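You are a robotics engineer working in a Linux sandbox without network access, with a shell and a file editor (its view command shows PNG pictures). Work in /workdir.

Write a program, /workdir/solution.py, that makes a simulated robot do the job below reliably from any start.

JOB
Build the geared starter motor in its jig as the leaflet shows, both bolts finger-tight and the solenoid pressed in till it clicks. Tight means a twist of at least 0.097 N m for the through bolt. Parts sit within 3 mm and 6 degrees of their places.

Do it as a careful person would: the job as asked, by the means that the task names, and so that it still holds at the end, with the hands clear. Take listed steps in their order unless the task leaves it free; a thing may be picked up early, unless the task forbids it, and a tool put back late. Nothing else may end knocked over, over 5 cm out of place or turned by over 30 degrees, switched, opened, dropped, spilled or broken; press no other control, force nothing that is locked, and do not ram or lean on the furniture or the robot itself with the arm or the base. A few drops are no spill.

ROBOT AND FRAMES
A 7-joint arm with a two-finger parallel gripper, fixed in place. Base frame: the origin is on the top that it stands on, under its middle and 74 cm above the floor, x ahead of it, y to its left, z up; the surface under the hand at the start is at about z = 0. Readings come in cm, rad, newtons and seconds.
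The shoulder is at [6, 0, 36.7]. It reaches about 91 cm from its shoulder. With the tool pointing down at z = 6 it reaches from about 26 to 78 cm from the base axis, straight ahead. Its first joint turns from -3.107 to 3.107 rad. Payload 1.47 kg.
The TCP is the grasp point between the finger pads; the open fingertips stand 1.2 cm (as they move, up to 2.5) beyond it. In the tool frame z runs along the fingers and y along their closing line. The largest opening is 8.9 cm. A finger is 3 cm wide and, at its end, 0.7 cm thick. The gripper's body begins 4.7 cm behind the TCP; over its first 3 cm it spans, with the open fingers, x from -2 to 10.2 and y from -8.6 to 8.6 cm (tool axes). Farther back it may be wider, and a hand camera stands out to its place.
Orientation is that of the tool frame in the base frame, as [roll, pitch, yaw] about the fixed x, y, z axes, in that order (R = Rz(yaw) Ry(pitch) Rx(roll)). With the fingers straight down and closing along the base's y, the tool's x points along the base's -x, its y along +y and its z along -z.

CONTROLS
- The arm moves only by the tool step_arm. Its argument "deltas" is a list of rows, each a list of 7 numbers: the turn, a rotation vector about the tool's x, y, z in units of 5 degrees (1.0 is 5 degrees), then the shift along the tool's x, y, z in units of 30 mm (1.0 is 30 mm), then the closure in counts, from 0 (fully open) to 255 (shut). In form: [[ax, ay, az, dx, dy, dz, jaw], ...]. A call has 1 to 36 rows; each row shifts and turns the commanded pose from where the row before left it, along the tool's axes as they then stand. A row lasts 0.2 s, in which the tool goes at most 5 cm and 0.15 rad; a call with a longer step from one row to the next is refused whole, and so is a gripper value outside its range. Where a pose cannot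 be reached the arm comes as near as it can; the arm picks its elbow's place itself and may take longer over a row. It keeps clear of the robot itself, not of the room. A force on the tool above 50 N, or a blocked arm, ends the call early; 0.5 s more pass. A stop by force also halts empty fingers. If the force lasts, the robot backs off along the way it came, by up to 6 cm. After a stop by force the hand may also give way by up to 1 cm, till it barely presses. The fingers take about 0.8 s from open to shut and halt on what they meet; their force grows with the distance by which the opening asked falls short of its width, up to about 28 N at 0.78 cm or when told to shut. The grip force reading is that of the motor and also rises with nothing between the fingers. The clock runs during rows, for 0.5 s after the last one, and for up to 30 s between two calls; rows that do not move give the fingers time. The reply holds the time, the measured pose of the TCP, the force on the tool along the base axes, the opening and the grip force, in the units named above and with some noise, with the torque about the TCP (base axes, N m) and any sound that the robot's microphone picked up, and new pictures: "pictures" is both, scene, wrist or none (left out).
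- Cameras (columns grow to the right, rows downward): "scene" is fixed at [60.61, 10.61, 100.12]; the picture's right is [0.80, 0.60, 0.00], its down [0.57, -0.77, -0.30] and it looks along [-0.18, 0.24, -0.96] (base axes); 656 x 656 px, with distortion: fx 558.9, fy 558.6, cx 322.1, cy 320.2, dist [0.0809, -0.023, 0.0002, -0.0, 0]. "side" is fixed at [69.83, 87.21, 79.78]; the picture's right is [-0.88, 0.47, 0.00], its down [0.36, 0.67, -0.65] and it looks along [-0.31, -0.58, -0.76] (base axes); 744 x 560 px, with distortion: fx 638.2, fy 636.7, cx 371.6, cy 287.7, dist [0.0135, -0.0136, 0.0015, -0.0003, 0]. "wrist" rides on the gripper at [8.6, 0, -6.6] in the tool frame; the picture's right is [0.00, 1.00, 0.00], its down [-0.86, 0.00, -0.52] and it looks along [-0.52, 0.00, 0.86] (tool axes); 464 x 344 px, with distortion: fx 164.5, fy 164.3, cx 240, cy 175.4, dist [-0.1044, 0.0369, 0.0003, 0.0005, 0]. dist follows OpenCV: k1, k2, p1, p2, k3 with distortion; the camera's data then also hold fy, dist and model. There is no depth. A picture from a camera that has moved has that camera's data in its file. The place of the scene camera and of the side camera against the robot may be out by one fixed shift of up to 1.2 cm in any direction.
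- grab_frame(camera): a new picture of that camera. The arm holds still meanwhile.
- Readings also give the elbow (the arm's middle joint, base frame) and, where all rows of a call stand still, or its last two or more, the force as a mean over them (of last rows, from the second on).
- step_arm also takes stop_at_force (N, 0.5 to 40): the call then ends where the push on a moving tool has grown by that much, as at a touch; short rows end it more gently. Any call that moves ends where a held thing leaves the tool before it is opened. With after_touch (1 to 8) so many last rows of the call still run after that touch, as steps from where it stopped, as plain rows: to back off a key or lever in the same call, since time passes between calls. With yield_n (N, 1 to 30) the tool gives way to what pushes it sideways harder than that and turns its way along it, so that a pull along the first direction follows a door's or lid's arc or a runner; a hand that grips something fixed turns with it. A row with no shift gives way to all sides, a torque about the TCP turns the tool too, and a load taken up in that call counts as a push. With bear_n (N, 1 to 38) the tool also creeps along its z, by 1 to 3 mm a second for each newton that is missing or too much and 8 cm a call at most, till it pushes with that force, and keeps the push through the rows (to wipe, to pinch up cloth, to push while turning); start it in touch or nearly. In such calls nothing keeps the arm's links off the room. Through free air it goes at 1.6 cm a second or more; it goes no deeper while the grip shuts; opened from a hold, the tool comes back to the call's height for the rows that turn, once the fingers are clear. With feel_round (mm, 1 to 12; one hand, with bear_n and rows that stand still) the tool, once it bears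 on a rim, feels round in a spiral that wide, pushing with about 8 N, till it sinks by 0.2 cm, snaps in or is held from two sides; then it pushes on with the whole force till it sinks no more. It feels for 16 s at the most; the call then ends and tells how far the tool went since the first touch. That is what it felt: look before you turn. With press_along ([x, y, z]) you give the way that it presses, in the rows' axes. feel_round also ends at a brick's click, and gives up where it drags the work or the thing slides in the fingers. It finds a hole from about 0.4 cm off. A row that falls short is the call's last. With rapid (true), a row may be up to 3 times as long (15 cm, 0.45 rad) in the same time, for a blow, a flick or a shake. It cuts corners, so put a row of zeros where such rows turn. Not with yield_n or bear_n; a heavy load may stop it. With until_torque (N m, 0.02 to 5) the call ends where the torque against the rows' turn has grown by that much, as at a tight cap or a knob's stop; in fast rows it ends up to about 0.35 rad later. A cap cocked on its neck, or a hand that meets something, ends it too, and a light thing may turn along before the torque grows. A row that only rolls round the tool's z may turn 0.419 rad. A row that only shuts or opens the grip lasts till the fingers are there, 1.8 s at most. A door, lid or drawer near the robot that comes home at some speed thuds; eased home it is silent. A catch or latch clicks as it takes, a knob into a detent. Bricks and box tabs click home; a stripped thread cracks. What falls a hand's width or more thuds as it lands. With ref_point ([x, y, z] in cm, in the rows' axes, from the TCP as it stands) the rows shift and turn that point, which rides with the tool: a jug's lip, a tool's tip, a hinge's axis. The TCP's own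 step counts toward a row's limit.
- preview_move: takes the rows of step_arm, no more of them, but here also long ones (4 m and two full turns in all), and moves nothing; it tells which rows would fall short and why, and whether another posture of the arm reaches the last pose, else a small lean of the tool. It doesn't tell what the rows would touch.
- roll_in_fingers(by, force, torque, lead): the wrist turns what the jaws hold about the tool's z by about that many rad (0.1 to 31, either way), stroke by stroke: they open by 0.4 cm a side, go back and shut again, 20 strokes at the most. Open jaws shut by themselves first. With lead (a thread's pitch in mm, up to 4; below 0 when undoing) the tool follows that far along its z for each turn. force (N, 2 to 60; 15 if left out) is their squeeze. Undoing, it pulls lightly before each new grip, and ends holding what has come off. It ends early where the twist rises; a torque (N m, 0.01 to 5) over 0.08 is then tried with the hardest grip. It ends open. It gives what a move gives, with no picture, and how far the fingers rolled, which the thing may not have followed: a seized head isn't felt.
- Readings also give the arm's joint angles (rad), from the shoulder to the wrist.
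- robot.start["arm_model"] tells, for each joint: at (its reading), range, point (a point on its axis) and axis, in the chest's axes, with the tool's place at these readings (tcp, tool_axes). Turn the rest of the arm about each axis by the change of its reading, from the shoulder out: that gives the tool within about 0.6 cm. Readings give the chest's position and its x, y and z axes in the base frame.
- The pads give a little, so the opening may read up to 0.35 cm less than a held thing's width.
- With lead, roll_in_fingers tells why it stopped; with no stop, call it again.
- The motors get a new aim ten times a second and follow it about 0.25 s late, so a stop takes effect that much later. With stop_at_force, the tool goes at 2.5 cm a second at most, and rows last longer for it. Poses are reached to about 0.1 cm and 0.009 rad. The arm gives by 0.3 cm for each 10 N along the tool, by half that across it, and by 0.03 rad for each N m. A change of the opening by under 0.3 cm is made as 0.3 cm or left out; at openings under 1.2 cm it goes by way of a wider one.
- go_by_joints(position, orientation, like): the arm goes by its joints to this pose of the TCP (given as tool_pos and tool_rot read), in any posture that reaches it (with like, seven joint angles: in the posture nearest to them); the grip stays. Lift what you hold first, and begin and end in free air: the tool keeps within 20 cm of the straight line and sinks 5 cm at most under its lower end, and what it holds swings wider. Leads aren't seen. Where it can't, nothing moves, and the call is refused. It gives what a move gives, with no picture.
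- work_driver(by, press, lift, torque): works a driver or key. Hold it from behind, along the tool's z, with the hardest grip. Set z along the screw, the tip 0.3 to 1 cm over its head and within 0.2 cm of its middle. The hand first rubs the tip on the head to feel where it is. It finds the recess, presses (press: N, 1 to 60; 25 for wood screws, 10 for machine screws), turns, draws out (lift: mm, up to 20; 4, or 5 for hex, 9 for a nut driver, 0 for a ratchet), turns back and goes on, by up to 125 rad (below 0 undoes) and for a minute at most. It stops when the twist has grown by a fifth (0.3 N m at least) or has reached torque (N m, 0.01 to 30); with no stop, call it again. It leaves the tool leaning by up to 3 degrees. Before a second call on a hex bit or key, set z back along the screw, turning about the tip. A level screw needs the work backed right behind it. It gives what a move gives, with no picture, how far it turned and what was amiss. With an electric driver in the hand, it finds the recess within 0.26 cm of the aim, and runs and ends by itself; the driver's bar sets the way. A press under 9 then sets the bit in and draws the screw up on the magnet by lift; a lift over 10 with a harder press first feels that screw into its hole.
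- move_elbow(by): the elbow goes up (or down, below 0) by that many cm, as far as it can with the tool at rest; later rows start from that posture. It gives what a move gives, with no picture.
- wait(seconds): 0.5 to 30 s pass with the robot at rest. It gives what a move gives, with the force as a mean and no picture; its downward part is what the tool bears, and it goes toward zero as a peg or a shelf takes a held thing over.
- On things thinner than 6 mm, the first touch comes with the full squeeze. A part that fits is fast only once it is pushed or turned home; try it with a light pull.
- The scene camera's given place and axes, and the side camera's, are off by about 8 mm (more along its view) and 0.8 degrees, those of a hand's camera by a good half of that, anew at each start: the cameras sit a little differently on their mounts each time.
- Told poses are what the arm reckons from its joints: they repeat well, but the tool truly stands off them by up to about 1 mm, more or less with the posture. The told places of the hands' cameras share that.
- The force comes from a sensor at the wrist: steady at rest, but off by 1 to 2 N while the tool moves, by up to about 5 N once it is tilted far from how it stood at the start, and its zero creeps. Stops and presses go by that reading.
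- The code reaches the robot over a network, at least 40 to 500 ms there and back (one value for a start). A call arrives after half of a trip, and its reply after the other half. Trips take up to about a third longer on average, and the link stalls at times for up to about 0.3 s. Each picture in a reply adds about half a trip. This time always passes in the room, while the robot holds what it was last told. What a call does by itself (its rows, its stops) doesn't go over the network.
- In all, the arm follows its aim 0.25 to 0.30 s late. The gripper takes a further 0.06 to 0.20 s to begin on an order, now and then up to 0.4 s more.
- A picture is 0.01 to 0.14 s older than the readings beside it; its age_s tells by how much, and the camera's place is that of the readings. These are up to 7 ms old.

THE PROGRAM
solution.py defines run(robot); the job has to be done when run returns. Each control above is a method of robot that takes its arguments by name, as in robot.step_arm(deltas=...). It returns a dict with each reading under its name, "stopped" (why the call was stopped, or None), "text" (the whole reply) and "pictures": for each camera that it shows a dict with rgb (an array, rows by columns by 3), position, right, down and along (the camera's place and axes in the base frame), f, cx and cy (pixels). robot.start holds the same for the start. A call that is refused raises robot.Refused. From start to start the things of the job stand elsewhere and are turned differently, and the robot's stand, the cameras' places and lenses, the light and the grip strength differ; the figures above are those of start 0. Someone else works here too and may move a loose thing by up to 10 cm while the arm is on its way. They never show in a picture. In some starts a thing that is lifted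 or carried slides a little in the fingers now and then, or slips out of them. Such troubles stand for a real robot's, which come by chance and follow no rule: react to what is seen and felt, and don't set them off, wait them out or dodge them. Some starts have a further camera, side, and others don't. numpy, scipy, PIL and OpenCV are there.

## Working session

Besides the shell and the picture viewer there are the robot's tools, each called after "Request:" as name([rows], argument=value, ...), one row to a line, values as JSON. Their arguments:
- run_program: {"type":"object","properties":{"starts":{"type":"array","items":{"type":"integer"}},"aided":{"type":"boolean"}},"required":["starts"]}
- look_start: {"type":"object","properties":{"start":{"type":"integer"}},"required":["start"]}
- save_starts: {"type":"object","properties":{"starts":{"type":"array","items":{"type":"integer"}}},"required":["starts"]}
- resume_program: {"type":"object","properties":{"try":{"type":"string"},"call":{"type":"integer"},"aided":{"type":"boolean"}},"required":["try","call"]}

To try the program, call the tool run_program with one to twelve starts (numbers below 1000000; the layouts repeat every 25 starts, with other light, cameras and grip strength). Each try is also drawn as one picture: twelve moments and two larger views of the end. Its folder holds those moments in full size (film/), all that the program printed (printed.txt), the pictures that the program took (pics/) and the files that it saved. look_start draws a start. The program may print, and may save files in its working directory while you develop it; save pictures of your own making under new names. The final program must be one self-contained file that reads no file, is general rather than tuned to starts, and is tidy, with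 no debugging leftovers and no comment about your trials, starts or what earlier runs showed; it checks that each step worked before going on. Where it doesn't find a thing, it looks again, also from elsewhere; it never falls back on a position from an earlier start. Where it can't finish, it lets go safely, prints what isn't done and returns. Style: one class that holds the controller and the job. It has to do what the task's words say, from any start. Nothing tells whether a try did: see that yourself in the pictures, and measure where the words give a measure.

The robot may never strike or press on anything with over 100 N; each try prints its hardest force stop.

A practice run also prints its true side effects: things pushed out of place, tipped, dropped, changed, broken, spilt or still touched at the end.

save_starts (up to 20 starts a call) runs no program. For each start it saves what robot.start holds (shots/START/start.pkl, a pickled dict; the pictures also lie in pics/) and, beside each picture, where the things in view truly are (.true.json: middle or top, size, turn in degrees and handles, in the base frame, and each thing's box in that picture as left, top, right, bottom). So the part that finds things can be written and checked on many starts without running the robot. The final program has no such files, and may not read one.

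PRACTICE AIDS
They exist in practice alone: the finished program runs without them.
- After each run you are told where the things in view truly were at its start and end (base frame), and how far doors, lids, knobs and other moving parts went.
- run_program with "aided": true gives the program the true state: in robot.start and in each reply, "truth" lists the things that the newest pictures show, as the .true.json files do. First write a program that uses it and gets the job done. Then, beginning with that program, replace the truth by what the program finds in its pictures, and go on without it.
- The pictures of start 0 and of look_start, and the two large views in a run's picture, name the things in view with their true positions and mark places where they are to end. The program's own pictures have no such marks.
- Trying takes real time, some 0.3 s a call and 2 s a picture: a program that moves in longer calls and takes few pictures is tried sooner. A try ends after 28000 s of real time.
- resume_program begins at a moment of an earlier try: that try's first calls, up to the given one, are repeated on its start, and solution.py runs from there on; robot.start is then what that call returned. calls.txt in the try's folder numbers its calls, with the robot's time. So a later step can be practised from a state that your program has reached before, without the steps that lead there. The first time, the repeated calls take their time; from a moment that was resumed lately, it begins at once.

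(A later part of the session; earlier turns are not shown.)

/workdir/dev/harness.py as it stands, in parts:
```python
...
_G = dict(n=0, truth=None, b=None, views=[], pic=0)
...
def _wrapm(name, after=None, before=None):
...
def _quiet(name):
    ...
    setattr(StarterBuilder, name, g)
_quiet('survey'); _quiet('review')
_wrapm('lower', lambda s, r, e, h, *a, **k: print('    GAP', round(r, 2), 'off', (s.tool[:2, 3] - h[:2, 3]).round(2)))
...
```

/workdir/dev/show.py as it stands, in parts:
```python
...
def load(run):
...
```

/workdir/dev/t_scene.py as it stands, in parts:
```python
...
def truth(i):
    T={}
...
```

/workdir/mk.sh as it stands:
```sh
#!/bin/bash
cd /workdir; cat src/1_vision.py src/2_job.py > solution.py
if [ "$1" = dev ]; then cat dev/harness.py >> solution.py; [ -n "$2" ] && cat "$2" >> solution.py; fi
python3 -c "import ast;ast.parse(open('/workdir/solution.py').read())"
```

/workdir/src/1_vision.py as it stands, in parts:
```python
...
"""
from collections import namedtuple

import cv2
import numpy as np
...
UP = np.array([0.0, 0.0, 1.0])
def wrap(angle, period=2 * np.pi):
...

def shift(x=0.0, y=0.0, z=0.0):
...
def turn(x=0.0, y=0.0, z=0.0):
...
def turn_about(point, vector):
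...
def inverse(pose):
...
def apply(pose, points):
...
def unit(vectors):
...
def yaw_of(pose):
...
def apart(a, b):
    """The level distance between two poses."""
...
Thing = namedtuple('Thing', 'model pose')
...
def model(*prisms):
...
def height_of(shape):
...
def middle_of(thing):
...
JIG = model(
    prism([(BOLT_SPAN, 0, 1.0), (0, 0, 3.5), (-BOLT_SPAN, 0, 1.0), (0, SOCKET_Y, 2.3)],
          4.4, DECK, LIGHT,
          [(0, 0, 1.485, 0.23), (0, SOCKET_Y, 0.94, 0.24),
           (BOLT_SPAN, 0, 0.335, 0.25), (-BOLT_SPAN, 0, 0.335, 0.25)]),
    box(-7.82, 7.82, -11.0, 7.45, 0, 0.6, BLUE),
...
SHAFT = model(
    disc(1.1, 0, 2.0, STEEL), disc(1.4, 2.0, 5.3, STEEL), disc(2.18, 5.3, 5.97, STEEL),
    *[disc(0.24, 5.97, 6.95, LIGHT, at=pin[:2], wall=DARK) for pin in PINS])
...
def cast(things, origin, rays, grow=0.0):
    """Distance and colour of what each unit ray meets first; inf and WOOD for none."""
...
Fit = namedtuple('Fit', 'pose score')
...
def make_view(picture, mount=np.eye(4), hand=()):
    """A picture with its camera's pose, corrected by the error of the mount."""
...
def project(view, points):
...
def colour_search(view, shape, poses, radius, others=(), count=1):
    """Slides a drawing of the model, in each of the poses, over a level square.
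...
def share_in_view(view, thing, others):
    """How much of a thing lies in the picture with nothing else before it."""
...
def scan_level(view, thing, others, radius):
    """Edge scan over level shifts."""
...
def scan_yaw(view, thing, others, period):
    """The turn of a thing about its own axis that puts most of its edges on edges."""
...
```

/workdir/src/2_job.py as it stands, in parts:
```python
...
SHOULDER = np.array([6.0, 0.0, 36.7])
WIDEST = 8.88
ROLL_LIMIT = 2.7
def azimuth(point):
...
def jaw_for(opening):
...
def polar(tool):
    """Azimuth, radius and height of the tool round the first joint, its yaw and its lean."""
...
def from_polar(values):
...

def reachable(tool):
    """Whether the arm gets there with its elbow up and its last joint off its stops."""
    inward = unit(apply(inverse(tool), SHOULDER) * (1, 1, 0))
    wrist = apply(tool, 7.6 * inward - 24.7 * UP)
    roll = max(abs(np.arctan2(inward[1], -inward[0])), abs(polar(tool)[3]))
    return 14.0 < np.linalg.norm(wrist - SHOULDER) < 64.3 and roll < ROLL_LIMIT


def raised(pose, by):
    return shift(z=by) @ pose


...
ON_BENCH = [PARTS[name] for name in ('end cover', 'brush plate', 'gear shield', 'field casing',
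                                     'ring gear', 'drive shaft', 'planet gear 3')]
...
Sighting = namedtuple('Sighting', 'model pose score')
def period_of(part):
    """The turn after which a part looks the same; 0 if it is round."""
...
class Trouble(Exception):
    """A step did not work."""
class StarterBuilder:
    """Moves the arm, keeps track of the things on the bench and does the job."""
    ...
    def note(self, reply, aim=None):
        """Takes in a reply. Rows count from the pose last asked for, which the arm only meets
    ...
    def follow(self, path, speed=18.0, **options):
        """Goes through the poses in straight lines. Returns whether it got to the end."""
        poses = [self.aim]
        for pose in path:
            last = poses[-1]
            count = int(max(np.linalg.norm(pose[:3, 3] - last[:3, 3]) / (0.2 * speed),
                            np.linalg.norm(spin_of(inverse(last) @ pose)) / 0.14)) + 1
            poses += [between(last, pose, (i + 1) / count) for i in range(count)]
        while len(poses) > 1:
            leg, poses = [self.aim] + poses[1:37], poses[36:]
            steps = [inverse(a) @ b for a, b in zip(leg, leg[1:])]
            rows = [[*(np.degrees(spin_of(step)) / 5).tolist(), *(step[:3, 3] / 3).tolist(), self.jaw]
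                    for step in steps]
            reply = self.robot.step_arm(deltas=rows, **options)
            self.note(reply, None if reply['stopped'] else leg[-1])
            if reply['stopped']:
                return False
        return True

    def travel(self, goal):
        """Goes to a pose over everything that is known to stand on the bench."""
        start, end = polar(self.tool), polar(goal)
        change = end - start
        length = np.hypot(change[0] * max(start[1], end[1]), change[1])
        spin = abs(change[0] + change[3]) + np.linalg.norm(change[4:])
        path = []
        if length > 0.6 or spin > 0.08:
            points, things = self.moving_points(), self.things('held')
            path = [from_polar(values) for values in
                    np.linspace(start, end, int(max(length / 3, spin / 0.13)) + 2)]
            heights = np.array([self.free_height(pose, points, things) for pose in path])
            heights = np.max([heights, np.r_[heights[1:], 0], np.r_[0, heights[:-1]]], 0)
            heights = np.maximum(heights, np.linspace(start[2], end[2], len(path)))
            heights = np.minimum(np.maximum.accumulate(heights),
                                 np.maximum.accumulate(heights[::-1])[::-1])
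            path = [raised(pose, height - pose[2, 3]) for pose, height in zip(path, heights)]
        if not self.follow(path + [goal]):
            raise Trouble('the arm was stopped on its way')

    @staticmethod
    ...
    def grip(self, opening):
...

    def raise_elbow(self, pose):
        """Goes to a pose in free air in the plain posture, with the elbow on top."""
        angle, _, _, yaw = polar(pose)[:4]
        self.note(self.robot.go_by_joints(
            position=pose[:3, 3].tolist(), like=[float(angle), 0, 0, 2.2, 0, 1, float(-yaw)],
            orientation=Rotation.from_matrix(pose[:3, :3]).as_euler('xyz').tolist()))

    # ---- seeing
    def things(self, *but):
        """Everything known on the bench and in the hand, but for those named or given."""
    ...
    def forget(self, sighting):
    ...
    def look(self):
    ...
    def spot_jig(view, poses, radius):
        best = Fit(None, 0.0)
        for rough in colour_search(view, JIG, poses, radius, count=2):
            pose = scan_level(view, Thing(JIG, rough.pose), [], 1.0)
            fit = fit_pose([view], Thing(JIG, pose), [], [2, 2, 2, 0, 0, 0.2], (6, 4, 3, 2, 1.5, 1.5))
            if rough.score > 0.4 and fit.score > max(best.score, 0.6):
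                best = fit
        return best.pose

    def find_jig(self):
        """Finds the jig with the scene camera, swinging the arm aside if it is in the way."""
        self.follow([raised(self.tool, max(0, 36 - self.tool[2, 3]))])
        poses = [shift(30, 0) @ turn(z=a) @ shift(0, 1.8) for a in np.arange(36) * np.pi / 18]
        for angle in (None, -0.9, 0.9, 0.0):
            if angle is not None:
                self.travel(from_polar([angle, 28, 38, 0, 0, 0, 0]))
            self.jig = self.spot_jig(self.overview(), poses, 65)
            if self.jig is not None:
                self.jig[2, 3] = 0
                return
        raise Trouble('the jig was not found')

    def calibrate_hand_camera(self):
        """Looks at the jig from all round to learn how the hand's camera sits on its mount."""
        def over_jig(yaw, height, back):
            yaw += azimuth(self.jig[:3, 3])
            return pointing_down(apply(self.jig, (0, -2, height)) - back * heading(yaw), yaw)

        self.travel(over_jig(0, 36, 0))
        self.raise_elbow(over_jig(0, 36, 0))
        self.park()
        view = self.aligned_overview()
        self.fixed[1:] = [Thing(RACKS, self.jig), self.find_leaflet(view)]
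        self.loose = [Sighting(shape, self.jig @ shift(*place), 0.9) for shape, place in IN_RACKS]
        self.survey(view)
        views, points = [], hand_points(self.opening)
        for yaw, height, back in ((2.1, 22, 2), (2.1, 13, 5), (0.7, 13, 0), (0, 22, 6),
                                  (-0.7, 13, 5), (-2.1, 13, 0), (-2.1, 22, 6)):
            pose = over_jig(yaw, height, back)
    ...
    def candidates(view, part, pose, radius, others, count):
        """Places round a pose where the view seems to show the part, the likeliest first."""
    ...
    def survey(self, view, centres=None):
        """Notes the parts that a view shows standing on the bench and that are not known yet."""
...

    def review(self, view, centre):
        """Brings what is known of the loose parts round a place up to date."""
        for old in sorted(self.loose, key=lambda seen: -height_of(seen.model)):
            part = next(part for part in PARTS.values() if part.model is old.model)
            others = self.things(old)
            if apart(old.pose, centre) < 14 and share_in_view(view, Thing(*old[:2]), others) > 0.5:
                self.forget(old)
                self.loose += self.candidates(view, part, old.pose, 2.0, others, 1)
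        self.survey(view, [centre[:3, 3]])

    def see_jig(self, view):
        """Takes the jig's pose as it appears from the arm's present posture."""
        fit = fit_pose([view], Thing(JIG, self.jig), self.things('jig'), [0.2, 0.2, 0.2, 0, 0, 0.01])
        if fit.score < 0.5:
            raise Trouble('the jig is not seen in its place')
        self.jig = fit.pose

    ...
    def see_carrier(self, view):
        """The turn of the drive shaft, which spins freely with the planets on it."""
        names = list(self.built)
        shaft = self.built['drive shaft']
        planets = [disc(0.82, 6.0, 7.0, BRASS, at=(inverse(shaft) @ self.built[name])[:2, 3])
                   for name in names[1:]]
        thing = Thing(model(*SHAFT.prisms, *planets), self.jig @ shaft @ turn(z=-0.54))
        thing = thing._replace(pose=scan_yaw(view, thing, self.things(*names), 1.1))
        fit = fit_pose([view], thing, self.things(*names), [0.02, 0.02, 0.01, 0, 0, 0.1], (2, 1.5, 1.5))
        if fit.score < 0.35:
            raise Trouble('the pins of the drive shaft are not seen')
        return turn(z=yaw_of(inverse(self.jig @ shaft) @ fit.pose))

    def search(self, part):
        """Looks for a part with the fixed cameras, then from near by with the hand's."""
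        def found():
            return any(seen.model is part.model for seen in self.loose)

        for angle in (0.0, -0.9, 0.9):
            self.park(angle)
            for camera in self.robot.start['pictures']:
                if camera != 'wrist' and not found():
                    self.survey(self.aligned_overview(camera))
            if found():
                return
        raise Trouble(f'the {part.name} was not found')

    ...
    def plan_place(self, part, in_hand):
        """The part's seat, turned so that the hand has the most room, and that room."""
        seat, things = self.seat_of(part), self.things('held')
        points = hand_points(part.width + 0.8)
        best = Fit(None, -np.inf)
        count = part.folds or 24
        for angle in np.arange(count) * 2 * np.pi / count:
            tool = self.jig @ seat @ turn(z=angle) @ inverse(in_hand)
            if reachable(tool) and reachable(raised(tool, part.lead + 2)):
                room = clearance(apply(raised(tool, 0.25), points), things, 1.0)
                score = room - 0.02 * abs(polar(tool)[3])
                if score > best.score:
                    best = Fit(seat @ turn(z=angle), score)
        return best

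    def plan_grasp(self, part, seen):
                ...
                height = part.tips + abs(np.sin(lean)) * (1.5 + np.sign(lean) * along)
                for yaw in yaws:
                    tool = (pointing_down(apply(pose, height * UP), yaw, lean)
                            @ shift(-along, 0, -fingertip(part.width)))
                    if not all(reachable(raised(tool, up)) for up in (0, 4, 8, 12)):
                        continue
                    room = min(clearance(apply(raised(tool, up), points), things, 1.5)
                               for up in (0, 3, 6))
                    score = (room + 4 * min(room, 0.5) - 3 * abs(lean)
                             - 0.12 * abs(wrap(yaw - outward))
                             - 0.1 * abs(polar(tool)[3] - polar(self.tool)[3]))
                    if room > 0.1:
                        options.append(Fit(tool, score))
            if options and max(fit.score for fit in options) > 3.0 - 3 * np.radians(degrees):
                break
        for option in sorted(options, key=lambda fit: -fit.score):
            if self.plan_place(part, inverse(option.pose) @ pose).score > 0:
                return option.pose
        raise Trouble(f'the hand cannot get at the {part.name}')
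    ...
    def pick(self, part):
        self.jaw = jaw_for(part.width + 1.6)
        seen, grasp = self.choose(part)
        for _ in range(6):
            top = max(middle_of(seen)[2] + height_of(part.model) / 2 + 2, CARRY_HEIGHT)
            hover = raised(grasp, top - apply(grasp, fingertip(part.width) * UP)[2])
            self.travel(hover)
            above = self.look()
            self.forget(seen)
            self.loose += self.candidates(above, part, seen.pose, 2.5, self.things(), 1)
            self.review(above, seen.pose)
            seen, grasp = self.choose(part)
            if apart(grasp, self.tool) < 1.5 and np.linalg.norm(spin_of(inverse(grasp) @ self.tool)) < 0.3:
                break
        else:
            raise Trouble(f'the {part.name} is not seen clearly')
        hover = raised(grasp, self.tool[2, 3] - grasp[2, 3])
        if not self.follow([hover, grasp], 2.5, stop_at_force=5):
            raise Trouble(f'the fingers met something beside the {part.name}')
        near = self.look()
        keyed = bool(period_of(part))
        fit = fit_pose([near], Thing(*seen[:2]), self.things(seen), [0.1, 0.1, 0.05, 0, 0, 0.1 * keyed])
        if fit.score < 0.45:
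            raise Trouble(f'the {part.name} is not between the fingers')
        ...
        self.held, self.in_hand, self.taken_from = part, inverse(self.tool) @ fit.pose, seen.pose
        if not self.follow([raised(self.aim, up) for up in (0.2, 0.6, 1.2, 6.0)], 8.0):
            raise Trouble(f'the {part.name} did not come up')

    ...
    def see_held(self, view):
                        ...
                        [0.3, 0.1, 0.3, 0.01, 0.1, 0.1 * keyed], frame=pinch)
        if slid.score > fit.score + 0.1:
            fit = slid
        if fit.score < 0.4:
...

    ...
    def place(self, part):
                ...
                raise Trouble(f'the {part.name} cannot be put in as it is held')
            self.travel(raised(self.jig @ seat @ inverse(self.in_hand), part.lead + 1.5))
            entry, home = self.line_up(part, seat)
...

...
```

View /workdir/dev/a.png

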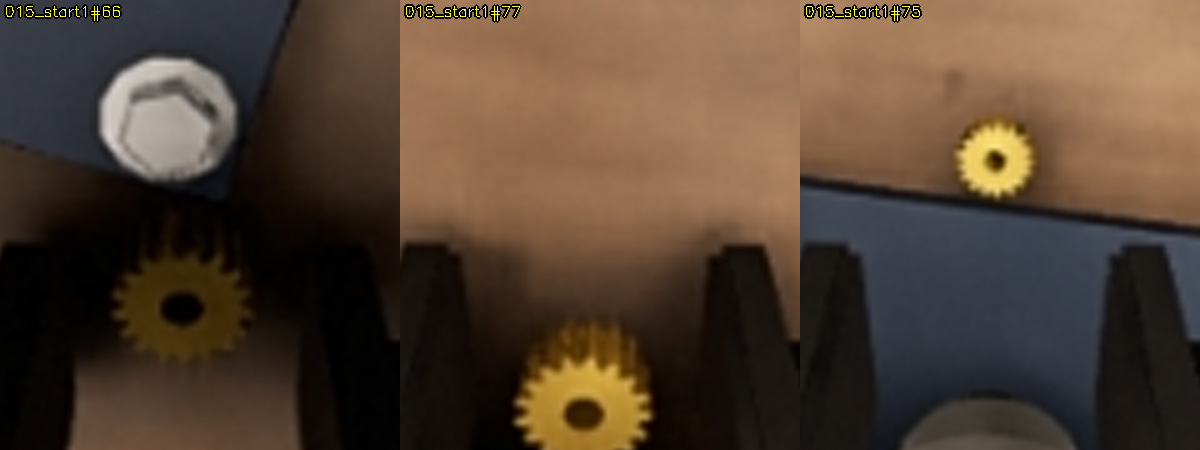

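```bash
cd /workdir && cat > dev/ed.py <<'E'
class Ed:
    def __init__(s,f): s.f='/workdir/'+f; s.s=open(s.f).read()
    def r(s,a,b,n=1):
        assert s.s.count(a)==n or (n==0 and a in s.s),(s.s.count(a),a); s.s=s.s.replace(a,b); return s
    def cut(s,a,b,new):
        assert s.s.count(a)==1,(s.s.count(a),a); i=s.s.index(a); j=s.s.index(b,i+len(a)); s.s=s.s[:i]+new+s.s[j:]; return s
    def w(s): open(s.f,'w').write(s.s)
E
PYTHONPATH=dev python3 - <<'E'
from ed import Ed
e=Ed('src/2_job.py')
e.cut("def reachable(tool):","def raised(",'''def wrist_of(tool):
    inward = unit(apply(inverse(tool), SHOULDER) * (1, 1, 0))
    return apply(tool, 7.6 * inward - 24.7 * UP)


def roll_of(tool):
    """How far the last joint is turned from its middle, with the elbow up."""
    x, y, _ = apply(inverse(tool), SHOULDER)
    return max(abs(np.arctan2(y, -x)), abs(polar(tool)[3]))


def reachable(tool):
    return 14.0 < np.linalg.norm(wrist_of(tool) - SHOULDER) < 64.3 and roll_of(tool) < ROLL_LIMIT


def roll_cost(tool):
    roll = roll_of(tool)
    return 0.1 * roll + max(roll - 1.9, 0)


''')
e.r("""            if reply['stopped']:
                return False
        return True
""","""            if reply['stopped'] or 'out of reach' in reply['text']:
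                return False
        return True
""")
e.r("""        if not self.follow(path + [goal]):
            raise Trouble('the arm was stopped on its way')
""","""        path.append(goal)
        for leg in np.array_split(path, len(path) // 20 + 1):
            if not self.follow(leg):
                raise Trouble('the arm was stopped on its way')
            self.keep_elbow_up()

    def keep_elbow_up(self):
        along = unit(wrist_of(self.tool) - SHOULDER)
        aside, elbow = unit(np.cross(UP, along)), self.reply['elbow'] - SHOULDER
        if abs(np.arctan2(elbow @ aside, elbow @ np.cross(along, aside))) > 0.4:
            with suppress(self.robot.Refused):
                self.note(self.robot.move_elbow(by=30), self.aim.copy())
""")
e.r("def raise_elbow(self, pose):","def unwind(self):").r('''"""Goes to a pose in free air in the plain posture, with the elbow on top."""
        angle, _, _, yaw = polar(pose)[:4]
        self.note(self.robot.go_by_joints(
            position=pose[:3, 3].tolist(), like=[float(angle), 0, 0, 2.2, 0, 1, float(-yaw)],
            orientation=Rotation.from_matrix(pose[:3, :3]).as_euler('xyz').tolist()))
''','''"""Takes up the plain posture, high over the jig."""
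        angle = float(azimuth(self.jig[:3, 3]))
        pose = from_polar([angle, 39, 34, 0, 0, 0, 0])
        self.travel(pose)
        with suppress(self.robot.Refused):
            self.note(self.robot.go_by_joints(
                position=pose[:3, 3].tolist(), like=[angle, 0, 0, 2.2, 0, 1, 0],
                orientation=Rotation.from_matrix(pose[:3, :3]).as_euler('xyz').tolist()))
''')
e.r("""        self.travel(over_jig(0, 36, 0))
        self.raise_elbow(over_jig(0, 36, 0))
""","""        self.unwind()
""")
e.cut("        best = Fit(None, 0.0)\n        for rough in colour_search(view, JIG","    def find_jig",'''        best = Fit(None, 0.6)
        end_for_end = turn_about(JIG.prisms[1].centre, np.pi * UP)
        for rough in colour_search(view, JIG, poses, radius, count=2):
            for pose in (rough.pose, rough.pose @ end_for_end):
                pose = scan_level(view, Thing(JIG, pose), [], 1.0)
                fit = fit_pose([view], Thing(JIG, pose), [], [2, 2, 2, 0, 0, 0.2], (6, 4, 3, 2, 1.5, 1.5))
                if rough.score > 0.4 and fit.score > best.score:
                    best = fit
        return best.pose

''')
e.cut("    def review(self","    def see_jig",'''    def confirm(self, view, part, old):
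        """Renews a sighting from near by, or drops it if the part is not there."""
        self.forget(old)
        thing, others, period = Thing(*old[:2]), self.things(), period_of(part)
        if self.stands_free(old):
            self.loose += self.candidates(view, part, old.pose, 2.5, others, 1)
            return
        thing = thing._replace(pose=scan_level(view, thing, others, 0.2))
        if part.flats is not None:
            thing = thing._replace(pose=scan_yaw(view, thing, others, period))
        fit = fit_pose([view], thing, others, [0.1, 0.1, 0.02, 0, 0, 0.1 * bool(period)])
        if fit.score > 0.35:
            self.loose.append(Sighting(part.model, fit.pose, 1 + fit.score))

    @staticmethod
    def stands_free(seen):
        return any(part.model is seen.model for part in ON_BENCH) and seen.pose[2, 3] < 0.2

    def review(self, view, centre):
        """Brings what is known of the loose parts round a place up to date."""
        for old in sorted(self.loose, key=lambda seen: -height_of(seen.model)):
            if (self.stands_free(old) and 1 < apart(old.pose, centre) < 14
                    and share_in_view(view, Thing(*old[:2]), self.things(old)) > 0.7):
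                self.confirm(view, next(part for part in ON_BENCH if part.model is old.model), old)
        self.survey(view, [centre[:3, 3]])

''')
e.cut("        thing = Thing(model(*SHAFT.prisms","    def search",'''        shape, others = model(*SHAFT.prisms, *planets), self.things(*names)
        spun = scan_yaw(view, Thing(shape, self.jig @ shaft @ turn(z=-0.54)), others, 1.1)
        kept, spun = (fit_pose([view], Thing(shape, pose), others, [0.02, 0.02, 0.01, 0, 0, 0.05],
                               (2, 1.5, 1.5)) for pose in (self.jig @ shaft, spun))
        fit = spun if spun.score > kept.score + 0.05 else kept
        return turn(z=yaw_of(inverse(self.jig @ shaft) @ fit.pose) * (fit.score > 0.55))

''')
e.r("score = room - 0.02 * abs(polar(tool)[3])","score = room - 0.15 * roll_cost(tool)")
e.r("""                    score = (room + 4 * min(room, 0.5) - 3 * abs(lean)
                             - 0.12 * abs(wrap(yaw - outward))
""","""                    eye = apply(tool, CAMERA)
                    sight = apply(pose, height * UP) - eye
                    hidden = cast(things, eye, unit(sight[None]), 0.7)[0][0] < np.linalg.norm(sight) - 1.5
                    score = (room + 4 * min(room, 0.5) - 3 * abs(lean) - roll_cost(tool) - 0.8 * hidden
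""")
e.r("WIDEST = 8.88","CAMERA = np.array([8.6, 0.0, -6.6])\nWIDEST = 8.88")
e.r("""        self.jaw = jaw_for(part.width + 1.6)
        seen, grasp""","""        self.jaw = jaw_for(part.width + 1.6)
        if abs(self.reply['joint angles'][2]) > 1.3:
            self.unwind()
        seen, grasp""")
e.r("""            self.forget(seen)
            self.loose += self.candidates(above, part, seen.pose, 2.5, self.things(), 1)
""","""            self.confirm(above, part, seen)
""")
e.cut("        near = self.look()\n        keyed","        if not self.follow([raised(self.aim, up)",'''        near, thing, others = self.look(), Thing(*seen[:2]), self.things(seen)
        keyed, in_view = bool(period_of(part)), share_in_view(near, thing, others) > 0.25
        sigmas = [0.2, 0.2, 0.06, 0, 0, 0.1 * keyed]
        if in_view and fit_pose([near], thing, others, sigmas).score < 0.4:
            raise Trouble(f'the {part.name} is not between the fingers')
        pose = fit_pose([above, near][:1 + in_view], thing, others, sigmas).pose
        self.grip(-1)
        view = self.look()
        if abs(self.opening - part.width) > 0.35:
            raise Trouble(f'the fingers did not close on the {part.name}')
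        self.forget(seen)
        pose = shift(*-self.tool[:3, 1] * apply(inverse(self.tool) @ pose, part.tips * UP)[1]) @ pose
        if part.flats is not None:
            pose = pose @ turn(z=wrap(yaw_of(inverse(pose) @ self.tool), period_of(part)))
        fit = fit_pose([view], Thing(part.model, pose), others, [0.1, 0.1, 0.01, 0.01, 0.01, 0.05 * keyed])
        self.held, self.taken_from = part, seen.pose
        self.in_hand = inverse(self.tool) @ (fit.pose if in_view and fit.score > 0.4 else pose)
''')
e.r("""        if slid.score > fit.score + 0.1:
""","""        before, after = (project(view, apply(pose, part.model.points)) for pose in (fit.pose, slid.pose))
        if slid.score > fit.score + 0.1 and np.linalg.norm(after - before, axis=1).max() > 2:
""")
e.r("inverse(self.in_hand), part.lead + 1.5))","inverse(self.in_hand), part.lead + 2.0))")
e.w()
Ed('src/1_vision.py').r("from collections import namedtuple\n","from collections import namedtuple\nfrom contextlib import suppress\n").w()
h=Ed('dev/harness.py')
h.r("_quiet('survey'); _quiet('review')","""_quiet('survey'); _quiet('review'); _quiet('calibrate_hand_camera')
def _true_in_hand(s, *a, **k):
    if not s.held: return
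    c = middle_of(Thing(s.held.model, s.tool @ s.in_hand)); T = [t for t in _G['truth'] or [] if s.held.name.startswith(t['name'])]
    if T:
        t = min(T, key=lambda t: np.linalg.norm(c - t['centre'])); d = (t['centre'] - c) @ s.tool[:3, :3]
        if np.linalg.norm(d) > .22 or 1 < t['tilt'] < 179: print('!! SLID', s.held.name, 'call', _G['n'], d.round(2), 'tilt', t['tilt'])
_wrapm('see_held', before=_true_in_hand)""").w()
E
./mk.sh dev
cat > dev/t_jig.py <<'E'
from t_scene import *
exec(open('/workdir/src/2_job.py').read())
for i in range(25):
    v=make_view(pickle.load(open(f'/workdir/shots/{i}/start.pkl','rb'))['pictures']['scene']);T=truth(i)
    a=[x for x in T if x['name']=='armature'][0];J=shift(*a['centre'][:2])@turn(z=np.radians(a['yaw']))@shift(-17,-5.3)
    sc=[];f0=fit_pose
    def fit_pose(*a,**k):
        r=f0(*a,**k);sc.append(round(r.score,2));return r
    p=StarterBuilder.spot_jig(v,[shift(30, 0) @ turn(z=a) @ shift(0, 1.8) for a in np.arange(36) * np.pi / 18],65);fit_pose=f0
    print(i,None if p is None else (round(apart(p,J),1),round(np.degrees(yaw_of(inverse(J)@p)))),sc[:2],end=' | ')
E
cd dev && python3 t_jig.py | sed 's/np.float64//g'
```

```text
0 ((0.5), 0) [0.92, 0.57] | 1 ((2.2), -1) [0.92, 0.28] | 2 ((2.0), 0) [0.88, 0.31] | 3 ((1.9), 0) [0.6, 0.95] | 4 ((0.8), 0) [0.94, 0.2] | 5 ((0.9), 0) [0.93, 0.56] | 6 ((2.6), 1) [0.92, 0.6] | 7 ((1.6), 0) [0.92, 0.31] | 8 ((1.6), 0) [0.58, 0.9] | 9 None [0.56, 0.5] | 10 ((1.4), 0) [0.92, 0.31] | 11 ((1.4), 1) [0.9, 0.58] | 12 ((1.8), 0) [0.56, 0.93] | 13 ((1.2), 0) [0.91, 0.54] | 14 ((0.3), 1) [0.39, 0.91] | 15 ((0.4), 1) [0.97, 0.59] | 16 ((2.0), 1) [0.97, 0.37] | 17 ((0.9), 0) [0.91, 0.57] | 18 ((1.9), 0) [0.93, 0.24] | 19 ((1.6), 0) [0.89, 0.25] | 20 ((0.7), -1) [0.9, 0.53] | 21 ((0.7), -1) [0.92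, 0.18] | 22 ((0.6), 0) [0.91, 0.21] | 23 ((0.5), 0) [0.81, 0.49] | 24 ((2.1), 0) [0.94, 0.6] | 
```

```bash
cd /workdir && cat mk.sh && wc -l src/*.py dev/harness.py
```

```text
#!/bin/bash
cd /workdir; cat src/1_vision.py src/2_job.py > solution.py
if [ "$1" = dev ]; then cat dev/harness.py >> solution.py; [ -n "$2" ] && cat "$2" >> solution.py; fi
python3 -c "import ast;ast.parse(open('/workdir/solution.py').read())"
  575 src/1_vision.py
  749 src/2_job.py
  112 dev/harness.py
 1436 total
```

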